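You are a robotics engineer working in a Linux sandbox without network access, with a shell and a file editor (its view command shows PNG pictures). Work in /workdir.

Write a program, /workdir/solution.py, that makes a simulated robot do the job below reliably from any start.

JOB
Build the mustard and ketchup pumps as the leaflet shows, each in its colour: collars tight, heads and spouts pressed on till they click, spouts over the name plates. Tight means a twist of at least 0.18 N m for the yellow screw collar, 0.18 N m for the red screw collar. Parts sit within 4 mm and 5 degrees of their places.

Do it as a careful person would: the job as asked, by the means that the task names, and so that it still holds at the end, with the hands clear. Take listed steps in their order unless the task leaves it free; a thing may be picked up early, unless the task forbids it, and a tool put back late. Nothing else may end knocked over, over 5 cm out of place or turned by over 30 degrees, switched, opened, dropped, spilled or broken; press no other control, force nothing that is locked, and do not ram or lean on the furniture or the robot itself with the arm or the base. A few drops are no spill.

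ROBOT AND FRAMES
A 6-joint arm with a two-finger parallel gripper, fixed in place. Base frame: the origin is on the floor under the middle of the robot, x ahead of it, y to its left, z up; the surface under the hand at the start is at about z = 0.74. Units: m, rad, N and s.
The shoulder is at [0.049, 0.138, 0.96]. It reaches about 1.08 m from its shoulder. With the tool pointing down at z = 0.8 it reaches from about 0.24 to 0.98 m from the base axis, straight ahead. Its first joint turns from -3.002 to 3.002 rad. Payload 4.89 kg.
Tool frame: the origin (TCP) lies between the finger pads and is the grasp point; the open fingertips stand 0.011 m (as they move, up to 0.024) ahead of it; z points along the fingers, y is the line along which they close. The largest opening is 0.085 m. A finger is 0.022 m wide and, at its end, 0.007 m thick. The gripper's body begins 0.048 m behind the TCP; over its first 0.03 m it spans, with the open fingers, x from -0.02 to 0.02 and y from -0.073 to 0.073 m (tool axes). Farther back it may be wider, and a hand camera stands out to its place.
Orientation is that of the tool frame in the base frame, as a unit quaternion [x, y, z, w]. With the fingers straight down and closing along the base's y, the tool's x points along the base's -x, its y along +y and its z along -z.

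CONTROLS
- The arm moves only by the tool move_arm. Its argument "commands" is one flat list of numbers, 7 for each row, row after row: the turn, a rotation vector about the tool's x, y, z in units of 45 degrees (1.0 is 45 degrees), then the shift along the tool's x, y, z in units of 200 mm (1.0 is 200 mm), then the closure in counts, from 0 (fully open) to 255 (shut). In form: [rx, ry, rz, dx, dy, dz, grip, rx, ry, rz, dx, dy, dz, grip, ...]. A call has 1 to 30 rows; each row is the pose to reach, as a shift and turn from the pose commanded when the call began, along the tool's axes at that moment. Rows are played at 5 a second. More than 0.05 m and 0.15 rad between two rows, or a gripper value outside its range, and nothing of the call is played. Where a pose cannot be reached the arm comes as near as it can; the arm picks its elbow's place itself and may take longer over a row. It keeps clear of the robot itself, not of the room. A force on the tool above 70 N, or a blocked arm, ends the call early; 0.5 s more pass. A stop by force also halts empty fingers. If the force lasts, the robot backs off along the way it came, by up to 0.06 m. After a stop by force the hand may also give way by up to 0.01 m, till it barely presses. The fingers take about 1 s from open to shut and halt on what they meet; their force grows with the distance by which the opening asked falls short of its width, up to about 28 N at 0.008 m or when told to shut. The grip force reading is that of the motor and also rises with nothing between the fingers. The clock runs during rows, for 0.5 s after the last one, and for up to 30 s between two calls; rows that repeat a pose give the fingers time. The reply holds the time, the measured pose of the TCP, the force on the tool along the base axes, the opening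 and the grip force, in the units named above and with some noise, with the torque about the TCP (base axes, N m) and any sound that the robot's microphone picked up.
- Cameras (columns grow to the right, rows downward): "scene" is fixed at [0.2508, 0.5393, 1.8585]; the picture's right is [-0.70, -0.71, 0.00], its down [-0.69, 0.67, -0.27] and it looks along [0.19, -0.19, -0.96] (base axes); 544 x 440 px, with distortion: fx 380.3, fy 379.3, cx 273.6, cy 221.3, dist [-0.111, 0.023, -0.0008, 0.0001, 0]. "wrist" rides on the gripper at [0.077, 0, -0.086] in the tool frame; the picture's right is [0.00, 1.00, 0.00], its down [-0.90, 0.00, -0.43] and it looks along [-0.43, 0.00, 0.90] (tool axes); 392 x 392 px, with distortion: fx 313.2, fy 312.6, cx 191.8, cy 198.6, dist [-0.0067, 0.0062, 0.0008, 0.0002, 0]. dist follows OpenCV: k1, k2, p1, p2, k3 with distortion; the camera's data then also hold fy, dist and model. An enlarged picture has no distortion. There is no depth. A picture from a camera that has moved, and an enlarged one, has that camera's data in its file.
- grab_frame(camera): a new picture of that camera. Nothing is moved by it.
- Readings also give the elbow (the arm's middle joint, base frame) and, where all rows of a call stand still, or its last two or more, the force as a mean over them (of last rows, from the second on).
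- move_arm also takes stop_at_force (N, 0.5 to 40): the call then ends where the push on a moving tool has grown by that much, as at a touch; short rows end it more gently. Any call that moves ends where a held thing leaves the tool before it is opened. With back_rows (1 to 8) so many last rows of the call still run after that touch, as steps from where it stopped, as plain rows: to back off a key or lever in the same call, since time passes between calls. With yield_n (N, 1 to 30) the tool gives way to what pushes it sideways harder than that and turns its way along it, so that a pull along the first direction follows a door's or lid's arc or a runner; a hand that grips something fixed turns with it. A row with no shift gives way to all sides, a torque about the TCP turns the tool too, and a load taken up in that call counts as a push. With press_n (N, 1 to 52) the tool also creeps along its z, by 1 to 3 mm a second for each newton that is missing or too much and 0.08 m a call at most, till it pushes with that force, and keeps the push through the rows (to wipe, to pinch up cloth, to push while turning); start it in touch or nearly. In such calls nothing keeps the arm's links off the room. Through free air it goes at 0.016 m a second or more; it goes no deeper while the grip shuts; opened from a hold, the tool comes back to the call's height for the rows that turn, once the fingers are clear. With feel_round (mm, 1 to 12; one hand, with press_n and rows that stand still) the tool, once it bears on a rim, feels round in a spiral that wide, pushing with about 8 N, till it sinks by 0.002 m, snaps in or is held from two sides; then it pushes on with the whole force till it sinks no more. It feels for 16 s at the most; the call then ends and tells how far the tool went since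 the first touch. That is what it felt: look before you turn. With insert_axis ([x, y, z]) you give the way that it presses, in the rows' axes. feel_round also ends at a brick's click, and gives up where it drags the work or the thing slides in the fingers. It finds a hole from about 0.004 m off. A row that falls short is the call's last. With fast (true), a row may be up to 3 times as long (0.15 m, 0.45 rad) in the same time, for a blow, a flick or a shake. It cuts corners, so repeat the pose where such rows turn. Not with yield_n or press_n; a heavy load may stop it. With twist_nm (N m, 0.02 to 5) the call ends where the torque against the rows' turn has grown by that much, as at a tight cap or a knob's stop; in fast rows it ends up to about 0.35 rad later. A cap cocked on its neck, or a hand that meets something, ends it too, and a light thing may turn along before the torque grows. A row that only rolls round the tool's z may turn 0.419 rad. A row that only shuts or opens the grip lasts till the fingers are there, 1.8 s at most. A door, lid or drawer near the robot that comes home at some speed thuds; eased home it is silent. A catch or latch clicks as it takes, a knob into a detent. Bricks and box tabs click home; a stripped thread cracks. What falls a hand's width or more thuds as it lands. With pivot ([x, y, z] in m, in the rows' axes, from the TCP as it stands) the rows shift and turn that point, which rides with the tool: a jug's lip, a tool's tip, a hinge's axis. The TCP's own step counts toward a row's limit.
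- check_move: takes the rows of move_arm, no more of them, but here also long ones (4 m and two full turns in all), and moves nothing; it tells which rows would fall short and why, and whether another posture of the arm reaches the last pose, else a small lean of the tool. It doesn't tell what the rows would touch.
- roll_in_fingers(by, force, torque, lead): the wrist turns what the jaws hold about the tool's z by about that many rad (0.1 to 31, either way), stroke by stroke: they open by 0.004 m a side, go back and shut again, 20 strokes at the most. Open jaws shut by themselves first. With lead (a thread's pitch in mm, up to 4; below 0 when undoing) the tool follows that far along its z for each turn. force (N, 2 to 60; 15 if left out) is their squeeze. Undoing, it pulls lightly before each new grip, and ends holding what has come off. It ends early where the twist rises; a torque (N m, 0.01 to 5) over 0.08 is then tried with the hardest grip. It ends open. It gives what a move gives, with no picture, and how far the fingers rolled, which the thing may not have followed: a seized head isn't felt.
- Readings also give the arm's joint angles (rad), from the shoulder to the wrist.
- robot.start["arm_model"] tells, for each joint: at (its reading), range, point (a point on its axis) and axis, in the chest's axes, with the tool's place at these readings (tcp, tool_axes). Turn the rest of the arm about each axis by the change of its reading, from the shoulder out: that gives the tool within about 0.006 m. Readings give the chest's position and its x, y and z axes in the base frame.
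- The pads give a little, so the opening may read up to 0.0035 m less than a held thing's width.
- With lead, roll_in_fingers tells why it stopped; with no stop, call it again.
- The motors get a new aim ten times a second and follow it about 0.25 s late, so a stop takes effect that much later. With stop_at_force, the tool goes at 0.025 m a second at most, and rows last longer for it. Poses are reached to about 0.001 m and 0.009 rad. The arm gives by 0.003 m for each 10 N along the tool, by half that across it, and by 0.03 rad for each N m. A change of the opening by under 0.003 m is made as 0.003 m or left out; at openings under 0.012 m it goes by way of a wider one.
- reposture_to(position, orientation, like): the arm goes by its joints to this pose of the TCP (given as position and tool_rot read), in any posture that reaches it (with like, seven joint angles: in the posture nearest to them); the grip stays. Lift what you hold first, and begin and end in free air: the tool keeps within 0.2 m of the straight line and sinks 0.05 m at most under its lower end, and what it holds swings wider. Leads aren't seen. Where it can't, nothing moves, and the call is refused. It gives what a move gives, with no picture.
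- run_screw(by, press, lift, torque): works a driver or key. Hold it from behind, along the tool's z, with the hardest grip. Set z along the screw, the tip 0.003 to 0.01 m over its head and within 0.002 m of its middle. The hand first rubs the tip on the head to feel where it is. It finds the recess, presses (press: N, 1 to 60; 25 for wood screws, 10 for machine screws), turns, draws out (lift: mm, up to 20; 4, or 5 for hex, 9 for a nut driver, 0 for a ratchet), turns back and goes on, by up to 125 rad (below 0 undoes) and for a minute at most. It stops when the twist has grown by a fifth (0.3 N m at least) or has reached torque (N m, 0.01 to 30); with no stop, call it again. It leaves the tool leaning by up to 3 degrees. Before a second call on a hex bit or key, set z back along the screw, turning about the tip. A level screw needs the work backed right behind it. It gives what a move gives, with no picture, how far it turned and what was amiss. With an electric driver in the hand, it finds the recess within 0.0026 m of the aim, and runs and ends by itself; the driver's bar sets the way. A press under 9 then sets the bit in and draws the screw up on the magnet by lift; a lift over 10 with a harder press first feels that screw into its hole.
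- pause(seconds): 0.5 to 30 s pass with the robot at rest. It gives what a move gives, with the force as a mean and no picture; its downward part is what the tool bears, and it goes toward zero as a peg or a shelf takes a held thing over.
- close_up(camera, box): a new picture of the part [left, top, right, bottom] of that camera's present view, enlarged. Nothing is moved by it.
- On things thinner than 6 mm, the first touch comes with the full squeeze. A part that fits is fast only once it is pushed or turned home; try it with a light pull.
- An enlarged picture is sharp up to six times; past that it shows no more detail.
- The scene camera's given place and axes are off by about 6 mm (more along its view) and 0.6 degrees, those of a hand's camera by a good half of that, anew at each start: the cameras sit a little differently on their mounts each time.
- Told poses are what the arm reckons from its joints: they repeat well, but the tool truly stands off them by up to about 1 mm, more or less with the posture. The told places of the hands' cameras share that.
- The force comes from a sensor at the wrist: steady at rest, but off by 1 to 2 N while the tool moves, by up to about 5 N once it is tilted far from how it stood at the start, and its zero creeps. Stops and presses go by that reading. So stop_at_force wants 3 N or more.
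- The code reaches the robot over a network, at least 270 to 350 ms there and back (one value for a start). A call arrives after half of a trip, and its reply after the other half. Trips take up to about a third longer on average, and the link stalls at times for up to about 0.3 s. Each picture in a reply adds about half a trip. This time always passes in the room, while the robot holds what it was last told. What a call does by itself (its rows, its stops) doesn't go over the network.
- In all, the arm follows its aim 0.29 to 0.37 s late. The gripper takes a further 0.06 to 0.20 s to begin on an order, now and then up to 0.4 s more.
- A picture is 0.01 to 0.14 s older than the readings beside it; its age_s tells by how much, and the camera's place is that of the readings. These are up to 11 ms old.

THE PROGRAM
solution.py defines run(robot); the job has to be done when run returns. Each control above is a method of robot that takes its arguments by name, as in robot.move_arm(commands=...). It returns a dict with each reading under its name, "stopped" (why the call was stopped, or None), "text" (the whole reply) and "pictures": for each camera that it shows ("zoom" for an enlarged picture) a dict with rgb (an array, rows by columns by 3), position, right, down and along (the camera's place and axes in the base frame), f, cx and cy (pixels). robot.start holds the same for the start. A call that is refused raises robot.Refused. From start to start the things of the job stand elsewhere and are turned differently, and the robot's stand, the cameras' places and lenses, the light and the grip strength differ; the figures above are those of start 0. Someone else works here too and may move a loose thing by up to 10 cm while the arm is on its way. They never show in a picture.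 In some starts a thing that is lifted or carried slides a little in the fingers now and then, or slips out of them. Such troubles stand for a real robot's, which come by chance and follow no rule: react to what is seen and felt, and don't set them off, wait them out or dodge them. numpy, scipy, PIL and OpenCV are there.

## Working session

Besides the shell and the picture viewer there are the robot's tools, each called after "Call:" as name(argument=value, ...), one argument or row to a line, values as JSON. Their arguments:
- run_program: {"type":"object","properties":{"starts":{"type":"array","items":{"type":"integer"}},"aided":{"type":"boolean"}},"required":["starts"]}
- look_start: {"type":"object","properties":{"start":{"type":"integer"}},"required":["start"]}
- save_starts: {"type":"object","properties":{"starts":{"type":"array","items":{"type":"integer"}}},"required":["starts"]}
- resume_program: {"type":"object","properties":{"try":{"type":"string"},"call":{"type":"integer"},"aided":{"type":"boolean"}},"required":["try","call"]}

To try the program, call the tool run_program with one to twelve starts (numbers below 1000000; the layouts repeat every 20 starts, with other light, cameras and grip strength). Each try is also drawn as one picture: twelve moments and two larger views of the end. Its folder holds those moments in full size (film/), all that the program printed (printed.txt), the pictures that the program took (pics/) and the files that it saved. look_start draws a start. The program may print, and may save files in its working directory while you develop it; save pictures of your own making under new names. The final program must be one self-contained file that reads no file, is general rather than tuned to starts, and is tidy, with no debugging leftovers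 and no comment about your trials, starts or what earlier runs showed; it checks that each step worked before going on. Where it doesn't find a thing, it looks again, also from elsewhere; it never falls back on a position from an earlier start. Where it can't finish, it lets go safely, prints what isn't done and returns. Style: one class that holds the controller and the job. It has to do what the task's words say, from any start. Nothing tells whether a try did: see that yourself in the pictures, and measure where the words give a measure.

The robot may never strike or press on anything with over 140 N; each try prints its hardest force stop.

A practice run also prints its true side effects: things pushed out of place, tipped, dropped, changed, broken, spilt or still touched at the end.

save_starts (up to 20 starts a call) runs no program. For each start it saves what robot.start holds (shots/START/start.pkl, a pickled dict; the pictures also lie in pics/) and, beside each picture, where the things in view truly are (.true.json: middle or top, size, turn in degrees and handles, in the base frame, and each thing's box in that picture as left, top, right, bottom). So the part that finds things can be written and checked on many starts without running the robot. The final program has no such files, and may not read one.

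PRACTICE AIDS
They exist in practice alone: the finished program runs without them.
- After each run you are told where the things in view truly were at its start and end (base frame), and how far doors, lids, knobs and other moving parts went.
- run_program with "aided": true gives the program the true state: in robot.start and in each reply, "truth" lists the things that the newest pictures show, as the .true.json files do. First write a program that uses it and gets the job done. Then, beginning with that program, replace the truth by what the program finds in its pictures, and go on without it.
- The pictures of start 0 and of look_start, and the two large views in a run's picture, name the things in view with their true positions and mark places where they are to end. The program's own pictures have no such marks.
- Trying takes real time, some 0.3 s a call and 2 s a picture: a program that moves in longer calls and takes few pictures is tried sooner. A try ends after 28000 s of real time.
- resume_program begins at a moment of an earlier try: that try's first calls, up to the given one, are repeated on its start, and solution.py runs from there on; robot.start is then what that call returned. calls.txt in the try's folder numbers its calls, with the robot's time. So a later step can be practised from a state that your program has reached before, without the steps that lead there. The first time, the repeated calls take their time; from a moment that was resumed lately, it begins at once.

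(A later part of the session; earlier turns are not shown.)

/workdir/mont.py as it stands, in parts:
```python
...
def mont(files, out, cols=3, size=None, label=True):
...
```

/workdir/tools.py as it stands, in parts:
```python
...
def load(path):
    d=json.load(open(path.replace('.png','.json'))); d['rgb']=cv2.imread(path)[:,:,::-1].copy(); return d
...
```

```bash
cd /workdir && ls && cat base.py && cat tools.py && cat mont.py && cat tr.py
```

```text
base.py
ex1.py
ex2.py
ex2b.py
ex3.py
ex4.py
ex5.py
ex6.py
k.py
mont.py
pics
runs
shots
solution.py
start0
tools.py
tr.py
v
import numpy as np, pickle, os, time, cv2
from scipy.spatial.transform import Rotation as Rot
np.set_printoptions(precision=4, suppress=True, linewidth=200)
def down(yaw):
    """tool down; yaw 0: camera on the robot's side"""
    return Rot.from_euler('z', yaw).as_matrix() @ np.diag([-1., 1, -1])
class Dev:
    def __init__(s, robot):
        s.r = robot; s.last = robot.start; s.grip = 0; s.sync(); s.truth = {}
        s.note(robot.start)
    def note(s, r):
        for t in r.get('truth', []):
            s.truth.setdefault(t['name'], [])
            L = s.truth[t['name']]
            L[:] = [u for u in L if np.linalg.norm(np.subtract(u['centre'], t['centre'])) > 0.03 and t['name'] in ('sauce well','pump barrel','drying block')] + [t]
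    def sync(s):
        s.p = np.array(s.last['position']); s.R = Rot.from_quat(s.last['tool_rot']).as_matrix()
    def rows(s, p, R, grip, step=0.045, astep=0.14):
        d = s.R.T @ (p - s.p); w = Rot.from_matrix(s.R.T @ R).as_rotvec()
        n = int(max(1, np.ceil(np.linalg.norm(d)/step), np.ceil(np.linalg.norm(w)/astep)))
        return n, d, w
    def go(s, p=None, R=None, grip=None, step=0.045, hold=0, show=False, **kw):
        p = s.p if p is None else np.array(p, float); R = s.R if R is None else R
        if grip is not None: s.grip = grip
        while True:
            n, d, w = s.rows(p, R, grip, step)
            m = min(n, 30 - hold)
            c = []
            for k in list(range(1, m+1)) + [m]*hold:
                c += list(w*k/n/(np.pi/4)) + list(d*k/n/0.2) + [s.grip]
            r = s.r.move_arm(commands=[float(x) for x in c], **kw); s.last = r; s.note(r)
            s.p = s.p + s.R @ d*m/n; s.R = s.R @ Rot.from_rotvec(w*m/n).as_matrix()
            if show: print('  >>', r['text'].replace('\n', ' | '))
            if 'out of reach' in r['text']: raise RuntimeError(r['text'])
            if r['stopped']:
                if not show: print('stopped', r['stopped'])
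                s.sync(); return r
            if m == n: return r
    def aim(s, target, yaw, pitch, dist):
        """camera at dist from target, looking along heading yaw, pitch below horizontal"""
        a = np.array([np.cos(pitch)*np.cos(yaw), np.cos(pitch)*np.sin(yaw), -np.sin(pitch)])
        R = Rot.from_euler('z', yaw).as_matrix() @ Rot.from_euler('y', pitch - np.radians(64.54)).as_matrix() @ np.diag([-1., 1, -1])
        p = np.array(target) - a*dist - R @ np.array([0.077, 0, -0.086])
        return p, R
    def zoom_at(s, P, half):
        c = s.p + s.R @ np.array([0.077, 0, -0.086])
        ax = s.R @ np.array([[0,1,0],[-0.903,0,-0.43],[-0.43,0,0.903]]).T
        q = ax.T @ (np.array(P) - c)
        u, v = 191.8 + 313*q[0]/q[2], 198.6 + 313*q[1]/q[2]; h = min(195, max(33, 313*half/q[2]))
        u = np.clip(u, h, 392-h); v = np.clip(v, h, 392-h)
        r = s.r.close_up(camera='wrist', box=[int(u-h), int(v-h), int(u+h), int(v+h)]); s.note(r)
        return r
R0 = np.array([[-1.,0,0],[0,0,1],[0,1,0]])
def rx(a): c,s=np.cos(a),np.sin(a); return np.array([[1,0,0],[0,c,-s],[0,s,c]])
def ry(a): c,s=np.cos(a),np.sin(a); return np.array([[c,0,s],[0,1,0],[-s,0,c]])
def rz(a): c,s=np.cos(a),np.sin(a); return np.array([[c,-s,0],[s,c,0],[0,0,1]])
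def ik(p, R):
    W = np.array(p) - 0.242*R[:,2] - [0.06,0,0.96]
    r = np.hypot(W[0],W[1])
    if r < 0.14: return None
    q1 = np.arctan2(W[1],W[0]) - np.arcsin(0.134/r)
    W = rz(-q1) @ W; R1 = rz(-q1) @ R; z = R1[:,2]
    q5 = np.arccos(z[1]); ph = np.arctan2(-z[0], -z[2])
    x, h = W[0]-0.1*np.cos(ph), W[2]+0.1*np.sin(ph)
    c = (x*x+h*h-0.425**2-0.392**2)/(2*0.425*0.392)
    if c > np.cos(0.1) or c < np.cos(2.6): return None
    q3 = np.arccos(c); q2 = np.arctan2(x,h) - np.arctan2(0.392*np.sin(q3), 0.425+0.392*c)
    M = rx(q5) @ ry(-ph) @ R1 @ R0.T
    return np.array([q1,q2,q3,q2+q3-ph,q5,np.arctan2(M[0,2],M[0,0])])
import numpy as np, cv2, json
from scipy.spatial.transform import Rotation as Rot
np.set_printoptions(precision=4,suppress=True,linewidth=200)
def load(path):
    d=json.load(open(path.replace('.png','.json'))); d['rgb']=cv2.imread(path)[:,:,::-1].copy(); return d
def proj(d,P):
    A=np.array([d['right'],d['down'],d['along']]); q=(P-np.array(d['position']))@A.T
    x,y=q[...,0]/q[...,2],q[...,1]/q[...,2]
    if 'dist' in d:
        k1,k2,p1,p2,k3=d['dist']; r=x*x+y*y; s=1+k1*r+k2*r*r+k3*r**3
        x,y=x*s+2*p1*x*y+p2*(r+2*x*x), y*s+p1*(r+2*y*y)+2*p2*x*y
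    return np.stack([d['cx']+d['f']*x,d['cy']+d.get('fy',d['f'])*y],-1)
def rect(d,o,ex,ey,xr,yr,ppm,grid=10):
    xs=np.arange(xr[0]*ppm,xr[1]*ppm)/ppm; ys=np.arange(yr[1]*ppm,yr[0]*ppm,-1)/ppm
    X,Y=np.meshgrid(xs,ys); P=np.array(o)+(X[...,None]*np.array(ex)+Y[...,None]*np.array(ey))/1000
    uv=proj(d,P).astype(np.float32)
    im=cv2.remap(np.ascontiguousarray(d['rgb'][:,:,::-1]),uv[...,0],uv[...,1],cv2.INTER_CUBIC)
    ov=im.copy()
    for x in range(int(np.ceil(xr[0]/grid)*grid),xr[1],grid):
        u=int(round((x-xr[0])*ppm)); cv2.line(ov,(u,0),(u,im.shape[0]),(255,255,0),1); cv2.putText(im,str(x),(u+1,10),0,0.33,(255,255,255),1)
    for y in range(int(np.ceil(yr[0]/grid)*grid),yr[1],grid):
        v=int(round((yr[1]-y)*ppm)); cv2.line(ov,(0,v),(im.shape[1],v),(255,255,0),1); cv2.putText(im,str(y),(0,v-1),0,0.33,(255,255,255),1)
    return cv2.addWeighted(im,0.8,ov,0.2,0)
def top(d,c,yaw,xr,yr,ppm,grid=10):
    a=np.radians(yaw); return rect(d,c,[np.cos(a),np.sin(a),0],[-np.sin(a),np.cos(a),0],xr,yr,ppm,grid)
def side(d,c,xr,yr,ppm,grid=10):
    v=np.array(c)-d['position']; v[2]=0; v/=np.linalg.norm(v); return rect(d,c,[v[1],-v[0],0],[0,0,1],xr,yr,ppm,grid)
import sys, cv2, numpy as np
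def mont(files, out, cols=3, size=None, label=True):
    ims=[cv2.imread(f) if isinstance(f,str) else f for f in files]
    if size: ims=[cv2.resize(i,(size,int(i.shape[0]*size/i.shape[1])),interpolation=cv2.INTER_CUBIC if size>i.shape[1] else cv2.INTER_AREA) for i in ims]
    h=max(i.shape[0] for i in ims); w=max(i.shape[1] for i in ims)
    rows=(len(ims)+cols-1)//cols
    M=np.zeros((rows*h,cols*w,3),np.uint8)
    for k,i in enumerate(ims):
        M[k//cols*h:k//cols*h+i.shape[0],k%cols*w:k%cols*w+i.shape[1]]=i
        if label and isinstance(files[k],str):
            cv2.putText(M,'/'.join(files[k].split('/')[-3::2])[-28:],(k%cols*w+3,k//cols*h+12),0,0.4,(0,255,255),1)
    cv2.imwrite(out,M)
if __name__=='__main__':
    mont(sys.argv[4:],sys.argv[1],int(sys.argv[2]),int(sys.argv[3]) or None)
import json,pickle,numpy as np
from collections import defaultdict
sz=defaultdict(set)
for s in range(20):
    d=pickle.load(open(f'shots/{s}/start.pkl','rb'))
    th={}
    for c in ('scene','wrist'):
        for t in json.load(open(f'shots/{s}/pics/000_{c}.true.json'))['things']:
            th[(t['name'],tuple(t['centre']))]=t
            sz[t['name']].add((tuple(t['size']),tuple(round(z-0.0,3) for z in t['foot_top_z'])))
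    p=d['pictures']['scene']
    print(s,'tcp',d['position'],d['tool_rot'],'chest',d['chest position'],d['chest axes'][0],'q',d['joint angles'],'cam',p['position'],p['f'],p['rgb'].shape, 'wf',d['pictures']['wrist']['f'],d['pictures']['wrist']['rgb'].shape)
    print('    ',len(th),'; '.join(f"{t['name'].replace('pump ','').replace('yellow','Y').replace('red','R').replace('screw ','')} {t['centre'][0]:.2f},{t['centre'][1]:.2f},{t['yaw']:.0f}" for t in th.values()))
for k,v in sz.items(): print(k,v)
print(d.keys(), d['pictures']['scene'].keys())
```

View /workdir/v/h1.png

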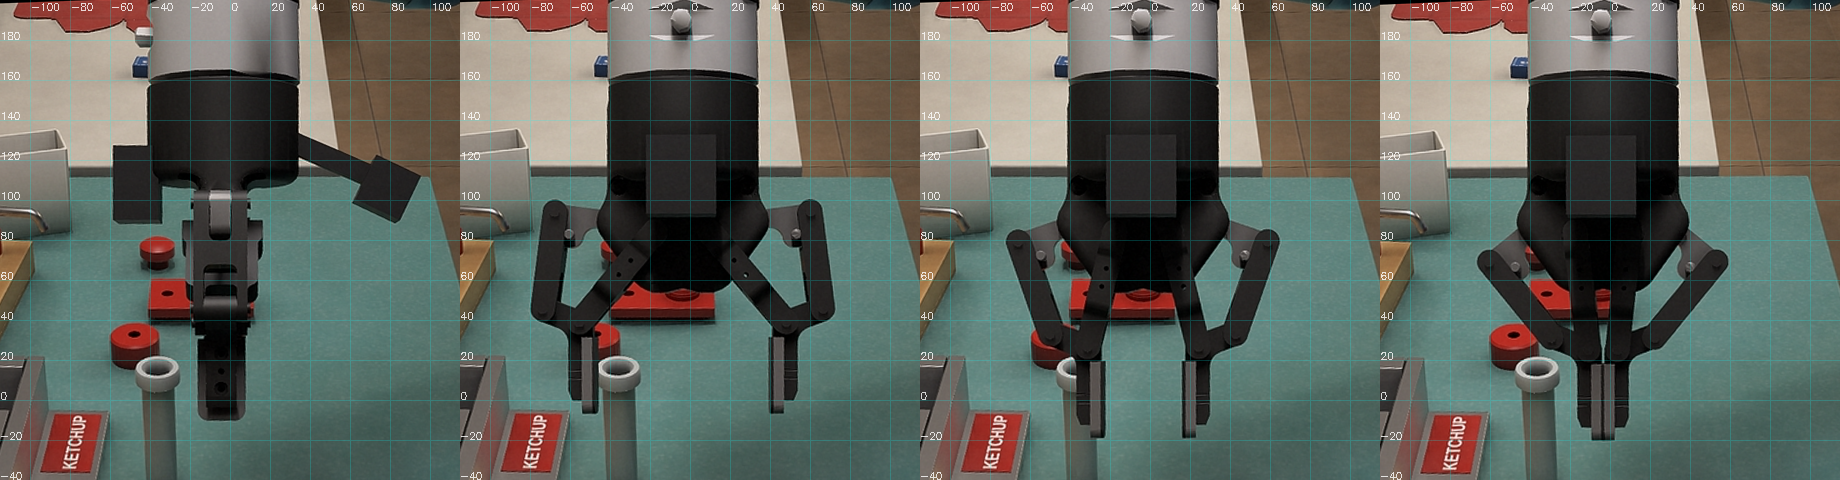

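View /workdir/v/h2.png

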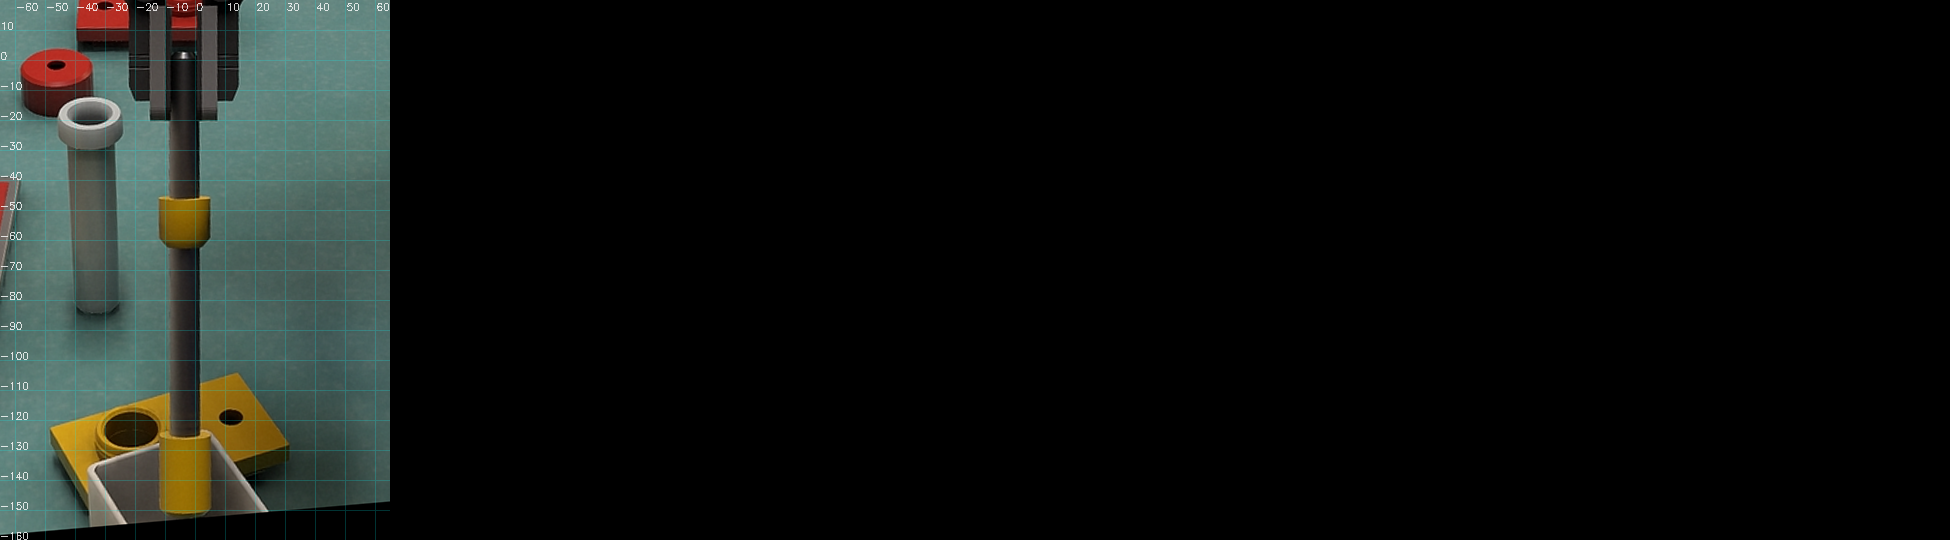

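```bash
cd /workdir
cat ex5.py; ls runs; ls runs/012_start101 runs/012_start101/pics | head -50; cat shots/0/pics/000_scene.true.json | head -c 2500
```

```text
def run(robot):
    d = Dev(robot); t0=time.time(); rec=[]
    def shot(tag,r):
        p=r['pictures']; k=list(p)[0]; rec.append(dict(tag=tag,pic=p[k],truth=r.get('truth'),reading={a:b for a,b in d.last.items() if a not in('pictures','truth')}))
    def pose(head,r,z,tilt):
        a=np.radians(head); return np.array([0.06+r*np.cos(a),r*np.sin(a),z]), rz(a)@ry(np.radians(tilt))@np.diag([-1.,1,-1])
    d.go([d.p[0],d.p[1],1.15]); d.sync()
    for h,r in ((-22,0.66),(3,0.66),(28,0.66),(53,0.66),(50,0.43),(15,0.43),(-20,0.43)):
        d.go(*pose(h,r,1.13,10)); d.sync(); shot('survey',robot.grab_frame(camera='wrist'))
    shot('scene',robot.grab_frame(camera='scene'))
    t=d.truth['pump stand'][0]; S=np.array(t['centre']); h=np.arctan2(S[1],S[0]-0.06)
    for dy,pitch,dist in ((-125,64.54,0.33),(-45,80,0.28),(0,45,0.32),(60,64.54,0.36),(140,64.54,0.30)):
        p,R=d.aim(S,h+np.radians(dy),np.radians(pitch),dist)
        if ik(p,R) is None: continue
        d.go(p,R); d.sync(); shot('stand',d.zoom_at(S,0.125))
    pickle.dump(dict(rec=rec,truth=d.truth,start=robot.start),open('rec.pkl','wb'))
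    print('wall',time.time()-t0)
002_start0
003_start0
004_start0
005_start0
006_start4
007_start4
008_start4
009_start24
009_start4
010_start24
011_start24
012_start101
012_start102
012_start107
012_start108
012_start111
012_start114
012_start117
012_start119
013_start18
014_start18
runs/012_start101:
calls.txt
film
film.png
pics
printed.txt
rec.pkl
solution.py

runs/012_start101/pics:
000_scene.json
000_scene.png
000_wrist.json
000_wrist.png
003_wrist.json
003_wrist.png
006_wrist.json
006_wrist.png
008_wrist.json
008_wrist.png
011_wrist.json
011_wrist.png
013_wrist.json
013_wrist.png
016_wrist.json
016_wrist.png
018_wrist.json
018_wrist.png
019_scene.json
019_scene.png
021_zoom.json
021_zoom.png
024_zoom.json
024_zoom.png
026_zoom.json
026_zoom.png
029_zoom.json
029_zoom.png
031_zoom.json
031_zoom.png
{"time_s": 0.0, "things": [{"name": "pump stand", "centre": [0.541, 0.315, 0.771], "size": [0.2, 0.179, 0.062], "yaw": -178.0, "tilt": 0, "foot_top_z": [0.74, 0.802], "box": [217, 156, 308, 248]}, {"name": "sauce well", "centre": [0.585, 0.481, 0.787], "size": [0.056, 0.096, 0.095], "yaw": -82.0, "tilt": 0, "foot_top_z": [0.74, 0.835], "box": [187, 206, 229, 248]}, {"name": "yellow pump plate", "centre": [0.372, 0.731, 0.755], "size": [0.058, 0.098, 0.03], "yaw": 85.0, "tilt": 0, "foot_top_z": [0.74, 0.77], "box": [175, 324, 213, 366]}, {"name": "pump barrel", "centre": [0.395, 0.526, 0.799], "size": [0.033, 0.033, 0.119], "yaw": -110.0, "tilt": 0, "foot_top_z": [0.74, 0.859], "box": [234, 277, 248, 292]}, {"name": "yellow plunger", "centre": [0.72, 0.525, 0.822], "size": [0.017, 0.017, 0.152], "yaw": -102.0, "tilt": 0, "foot_top_z": [0.746, 0.898], "box": [154, 191, 172, 210]}, {"name": "sauce well", "centre": [0.524, 0.16, 0.787], "size": [0.056, 0.096, 0.095], "yaw": -71.0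, "tilt": 0, "foot_top_z": [0.74, 0.835], "box": [284, 149, 323, 189]}, {"name": "red pump plate", "centre": [0.457, -0.126, 0.755], "size": [0.058, 0.098, 0.03], "yaw": 81.0, "tilt": 0, "foot_top_z": [0.74, 0.77], "box": [367, 122, 396, 148]}, {"name": "pump barrel", "centre": [0.697, 0.317, 0.799], "size": [0.033, 0.033, 0.119], "yaw": -55.0, "tilt": 0, "foot_top_z": [0.74, 0.859], "box": [217, 150, 231, 175]}, {"name": "red plunger", "centre": [0.693, 0.076, 0.822], "size": [0.017, 0.017, 0.152], "yaw": -101.0, "tilt": 0, "foot_top_z": [0.746, 0.898], "box": [281, 96, 287, 122]}, {"name": "yellow screw collar", "centre": [0.709, 0.701, 0.752], "size": [0.044, 0.044, 0.024], "yaw": -114.0, "tilt": 0, "foot_top_z": [0.74, 0.764], "box": [119, 243, 136, 259]}, {"name": "yellow pump head", "centre": [0.627, 0.567, 0.753], "size": [0.035, 0.035, 0.026], "yaw": 128.0, "tilt": 0, "foot_top_z": [0.74, 0.766], "box": [173, 234, 185, 246]}, {"name": "yellow spout", "centre": [0.712, 0.609, 0.788], "size": [0.018, 0.066, 0.076], "yaw": -102.0, "tilt": 2, "foot_top_z": [0.749, 0.827], "box": [139, 216, 152, 235]}, {"name": "red screw collar", "centre": [0.517, 0.037, 0.752], "size": [0.044, 0.044, 0.024], "yaw": 117.0, "tilt": 0, "foot_top_z": [0.74, 0.764], "box": [323, 143, 338, 159]}, {"name": "red spout", "centre": [0.653, 0.003, 0.788], "size": [0.018, 0.066, 0.076], "yaw": -101.0, "tilt": 2, "foot_top_z": [0.749, 0.827]}, {"name": "drying block", "centre": [0.693, 0.076, 0.757], "size": [
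```

View /workdir/start0/pics/000_scene.png

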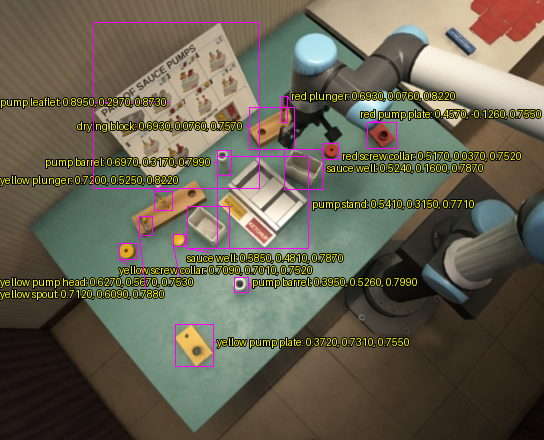

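```bash
cd /workdir && python3 - <<'E'
import pickle,cv2,numpy as np
from mont import mont
ims=[]
for s in (101,108,114):
    d=pickle.load(open(f'runs/012_start{s}/rec.pkl','rb'))
    ims+=[r['pic']['rgb'][:,:,::-1].copy() for r in d['rec'] if r['tag']=='survey'][:5]
mont(ims,'v/a.png',5,None)
f=lambda n:f'runs/007_start4/pics/{n:03d}_zoom.png'
mont([f(n) for n in (5,10,15,20,26,31,36,41,46,51,56,61,66,71,76)],'v/b.png',5,None)
E
python3 tr.py | grep -v tcp | cut -c1-600
```

```text
     16 stand 0.54,0.32,-178; sauce well 0.58,0.48,-82; Y plate 0.37,0.73,85; barrel 0.40,0.53,-110; Y plunger 0.72,0.53,-102; sauce well 0.52,0.16,-71; R plate 0.46,-0.13,81; barrel 0.70,0.32,-55; R plunger 0.69,0.08,-101; Y collar 0.71,0.70,-114; Y head 0.63,0.57,128; Y spout 0.71,0.61,-102; R collar 0.52,0.04,117; R spout 0.65,0.00,-101; drying block 0.69,0.08,-101; leaflet 0.90,0.30,-91
     16 stand 0.61,0.22,0; sauce well 0.58,0.47,-171; Y plate 0.45,0.50,7; barrel 0.90,0.41,104; Y plunger 0.72,0.50,-122; sauce well 0.56,0.06,92; R plate 0.64,-0.25,4; barrel 0.42,-0.04,-76; R plunger 0.68,-0.02,-76; Y collar 0.78,0.67,23; Y head 0.62,0.70,128; Y spout 0.74,0.58,-122; R collar 0.55,-0.18,8; R head 0.74,-0.20,16; R spout 0.68,-0.10,-76; drying block 0.68,-0.02,-76
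     16 stand 0.66,0.21,91; sauce well 0.40,0.22,-168; Y plate 0.44,0.62,-100; barrel 0.60,0.66,77; Y plunger 0.67,0.45,-85; sauce well 0.31,0.04,105; R plate 0.55,-0.02,-46; barrel 0.60,-0.14,74; R plunger 0.70,-0.06,-67; Y collar 0.83,0.49,126; Y head 0.49,0.43,-94; Y spout 0.63,0.52,-85; R collar 0.58,-0.22,-178; R head 0.50,0.15,26; R spout 0.71,-0.14,-67; drying block 0.67,0.45,-85
     15 stand 0.70,0.20,-151; sauce well 0.55,0.39,-110; Y plate 0.62,0.48,-101; barrel 0.82,0.57,-155; Y plunger 0.74,0.49,-85; sauce well 0.49,0.04,34; R plate 0.69,-0.05,0; barrel 0.55,-0.24,145; R plunger 0.78,-0.11,-87; Y collar 0.66,0.66,150; Y head 0.50,0.17,162; Y spout 0.70,0.57,-85; R collar 0.54,-0.12,-2; R head 0.40,0.02,9; R spout 0.76,-0.19,-87
     16 stand 0.65,0.13,-90; sauce well 0.62,0.36,-125; Y plate 0.46,0.20,75; barrel 0.80,0.57,-110; Y plunger 0.75,0.40,-93; sauce well 0.64,-0.18,9; R plate 0.45,0.10,82; barrel 0.78,0.07,144; R plunger 0.78,-0.11,-86; Y collar 0.70,0.62,122; Y head 0.39,0.34,-95; Y spout 0.73,0.48,-93; R collar 0.47,0.00,-38; R head 0.43,-0.07,-80; R spout 0.76,-0.19,-86; drying block 0.78,-0.11,-86
     15 stand 0.47,0.30,-19; sauce well 0.61,0.65,124; Y plate 0.39,0.57,36; barrel 0.62,0.12,105; Y plunger 0.73,0.44,-94; sauce well 0.68,0.22,10; R plate 0.38,-0.07,70; barrel 0.49,0.07,11; R plunger 0.73,-0.05,-93; Y collar 0.61,0.53,-27; Y head 0.48,0.52,-29; Y spout 0.71,0.52,-94; R head 0.53,-0.06,-58; R spout 0.70,-0.12,-93; drying block 0.73,-0.05,-93
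     15 stand 0.61,0.30,2; sauce well 0.45,0.71,-95; Y plate 0.61,0.76,103; barrel 0.63,0.43,-110; Y plunger 0.75,0.53,-101; sauce well 0.61,0.09,15; R plate 0.61,-0.04,28; barrel 0.41,-0.03,-178; R plunger 0.75,-0.01,-71; Y collar 0.63,0.56,-55; Y head 0.55,0.59,-9; Y spout 0.74,0.62,-101; R collar 0.44,0.20,43; R spout 0.76,-0.09,-71; drying block 0.75,-0.01,-71
     15 stand 0.84,0.06,-84; sauce well 0.58,0.09,75; Y plate 0.77,0.32,-3; barrel 0.80,0.48,19; Y plunger 0.90,0.35,-97; sauce well 0.60,-0.06,-108; R plate 0.73,-0.24,84; barrel 0.70,-0.15,-29; R plunger 0.85,-0.23,-97; Y collar 0.68,0.39,29; Y head 0.73,0.49,-36; Y spout 0.89,0.44,-97; R collar 0.77,-0.42,158; R head 1.00,-0.28,-130; R spout 0.82,-0.30,-97
     15 stand 0.79,0.19,-143; sauce well 0.57,0.34,170; Y plate 0.86,0.70,111; barrel 0.75,0.46,-140; Y plunger 0.85,0.47,-86; sauce well 0.53,0.01,-17; R plate 0.65,-0.05,-6; barrel 0.96,-0.05,-167; R plunger 0.82,-0.08,-83; Y collar 0.55,0.46,-5; Y head 0.65,0.41,106; Y spout 0.82,0.55,-86; R collar 0.61,-0.20,72; R head 0.56,0.10,-175; R spout 0.81,-0.17,-83
     15 stand 0.76,0.14,-90; sauce well 0.57,0.33,8; Y plate 0.82,0.56,-80; barrel 0.90,0.07,83; Y plunger 0.85,0.38,-90; sauce well 0.57,0.06,65; R plate 0.56,-0.11,-17; barrel 0.94,-0.27,65; R plunger 0.81,-0.17,-83; Y collar 0.69,0.35,175; Y spout 0.83,0.46,-90; R collar 0.69,-0.03,-139; R head 0.77,-0.00,6; R spout 0.80,-0.26,-83; drying block 0.85,0.38,-90
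     15 stand 0.66,0.16,177; sauce well 0.55,0.36,-19; Y plate 0.50,0.51,-15; barrel 0.45,0.20,-90; Y plunger 0.72,0.43,-98; sauce well 0.39,0.07,-173; R plate 0.55,-0.10,-18; barrel 0.43,-0.11,-116; R plunger 0.72,-0.09,-98; Y collar 0.44,0.31,-36; Y head 0.50,0.61,-47; Y spout 0.71,0.51,-98; R collar 0.56,-0.23,80; R head 0.63,-0.30,91; R spout 0.68,-0.17,-98
     16 stand 0.73,0.16,-89; sauce well 0.59,0.33,101; Y plate 0.72,0.61,-78; barrel 0.89,0.26,82; Y plunger 0.75,0.43,-57; sauce well 0.88,-0.29,96; R plate 0.55,0.14,179; barrel 0.68,-0.04,-43; R plunger 0.87,-0.09,-81; Y collar 0.97,0.46,-44; Y head 0.88,0.35,-36; Y spout 0.69,0.48,-57; R collar 0.77,-0.03,108; R head 0.64,-0.11,-117; R spout 0.85,-0.17,-81; drying block 0.75,0.43,-57
     15 stand 0.71,0.30,87; sauce well 0.41,0.44,-147; Y plate 0.60,0.75,172; barrel 0.84,0.57,-41; Y plunger 0.75,0.56,-91; sauce well 0.45,0.18,129; R plate 0.60,-0.13,-38; barrel 0.54,0.15,79; R plunger 0.78,0.04,-89; Y collar 0.60,0.50,-176; Y head 0.57,0.36,177; Y spout 0.73,0.64,-91; R collar 0.59,0.03,-111; R head 0.42,0.03,-122; R spout 0.76,-0.04,-89
     15 stand 0.57,0.28,178; sauce well 0.50,0.45,-120; Y plate 0.62,0.45,176; barrel 0.74,0.33,-165; Y plunger 0.83,0.50,-80; sauce well 0.52,0.08,-162; R plate 0.64,0.03,125; barrel 0.88,0.04,3; R plunger 0.79,0.04,-95; Y collar 0.52,0.73,170; Y head 0.52,0.57,157; Y spout 0.79,0.58,-80; R collar 0.75,-0.14,-94; R head 0.55,-0.11,91; R spout 0.76,-0.04,-95
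     16 stand 0.59,0.22,107; sauce well 0.35,0.59,153; Y plate 0.46,0.41,87; barrel 0.72,0.41,-115; Y plunger 0.65,0.51,-95; sauce well 0.41,0.10,-157; R plate 0.50,-0.08,-105; barrel 0.81,-0.03,90; R plunger 0.70,-0.04,-90; Y collar 0.60,0.71,85; Y head 0.77,0.58,-111; Y spout 0.64,0.59,-95; R collar 0.51,-0.20,112; R head 0.54,0.05,149; R spout 0.68,-0.12,-90; leaflet 0.87,0.25,-84
     15 stand 0.73,0.05,-174; sauce well 0.54,0.03,148; Y plate 0.54,0.28,-98; barrel 0.68,0.42,-87; Y plunger 0.83,0.35,-88; sauce well 0.55,0.17,-44; R plate 0.56,-0.20,97; barrel 0.60,-0.33,-27; R plunger 0.82,-0.18,-86; Y collar 0.60,0.41,-43; Y head 0.69,0.25,6; Y spout 0.80,0.43,-88; R collar 0.73,-0.16,-76; R head 0.52,-0.12,46; R spout 0.81,-0.26,-86
     16 stand 0.77,0.17,2; sauce well 0.56,0.44,-93; Y plate 0.56,0.25,6; barrel 0.84,0.55,43; Y plunger 0.81,0.39,-93; sauce well 0.55,0.11,-52; R plate 0.42,-0.06,-91; barrel 0.55,0.00,-175; R plunger 0.77,-0.12,-79; Y collar 0.66,0.63,-51; Y head 0.68,0.44,129; Y spout 0.79,0.47,-93; R collar 0.66,-0.02,129; R head 0.52,-0.15,144; R spout 0.77,-0.21,-79; drying block 0.77,-0.12,-79
     16 stand 0.52,0.22,71; sauce well 0.54,0.71,-135; Y plate 0.50,0.42,128; barrel 0.76,0.38,108; Y plunger 0.72,0.42,-95; sauce well 0.72,0.09,-78; R plate 0.60,-0.29,-120; barrel 0.67,-0.10,57; R plunger 0.75,-0.07,-90; Y collar 0.45,0.54,-51; Y head 0.66,0.60,-147; Y spout 0.70,0.51,-95; R collar 0.48,-0.02,-117; R head 0.84,-0.14,154; R spout 0.72,-0.15,-90; drying block 0.75,-0.07,-90
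     16 stand 0.71,0.23,-91; sauce well 0.52,0.50,26; Y plate 0.53,0.36,-66; barrel 0.57,0.24,137; Y plunger 0.71,0.54,-84; sauce well 0.74,-0.23,-73; R plate 0.55,-0.05,90; barrel 0.87,-0.04,50; R plunger 0.76,-0.02,-96; Y collar 0.66,0.71,-72; Y head 0.75,0.37,-70; Y spout 0.68,0.61,-84; R collar 0.61,0.03,-176; R head 0.60,-0.14,-172; R spout 0.73,-0.10,-96; drying block 0.71,0.54,-84
     15 stand 0.78,0.15,-80; sauce well 0.50,0.23,124; Y plate 0.54,0.37,47; barrel 0.61,0.05,-119; Y plunger 0.87,0.40,-90; sauce well 0.74,-0.07,77; R plate 0.99,-0.14,173; barrel 0.65,-0.01,-180; R plunger 0.85,-0.12,-90; Y collar 0.67,0.55,-105; Y head 0.67,0.40,-111; Y spout 0.84,0.48,-90; R collar 0.51,-0.10,-110; R head 0.75,-0.30,96; R spout 0.82,-0.20,-90
pump stand {((0.2, 0.179, 0.062), (0.74, 0.802))}
sauce well {((0.056, 0.096, 0.095), (0.74, 0.835))}
yellow pump plate {((0.058, 0.098, 0.03), (0.74, 0.77))}
pump barrel {((0.033, 0.033, 0.119), (0.74, 0.859))}
yellow plunger {((0.017, 0.017, 0.152), (0.746, 0.898))}
red pump plate {((0.058, 0.098, 0.03), (0.74, 0.77))}
red plunger {((0.017, 0.017, 0.152), (0.746, 0.898))}
yellow screw collar {((0.044, 0.044, 0.024), (0.74, 0.764))}
yellow pump head {((0.035, 0.035, 0.026), (0.74, 0.766))}
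yellow spout {((0.018, 0.066, 0.076), (0.749, 0.827))}
red screw collar {((0.044, 0.044, 0.024), (0.74, 0.764))}
red spout {((0.018, 0.066, 0.076), (0.749, 0.827))}
drying block {((0.22, 0.064, 0.034), (0.74, 0.774))}
pump leaflet {((0.42, 0.193, 0.265), (0.74, 1.005))}
red pump head {((0.035, 0.035, 0.026), (0.74, 0.766))}
dict_keys(['stopped', 'text', 't', 'position', 'tool_rot', 'contact_force', 'wrist_torque', 'grip_width', 'gripper_force', 'joint angles', 'elbow', 'chest position', 'chest axes', 'pictures', 'arm_model']) dict_keys(['position', 'right', 'down', 'along', 'f', 'cx', 'cy', 'fy', 'dist', 'model', 'age_s', 'rgb'])
```

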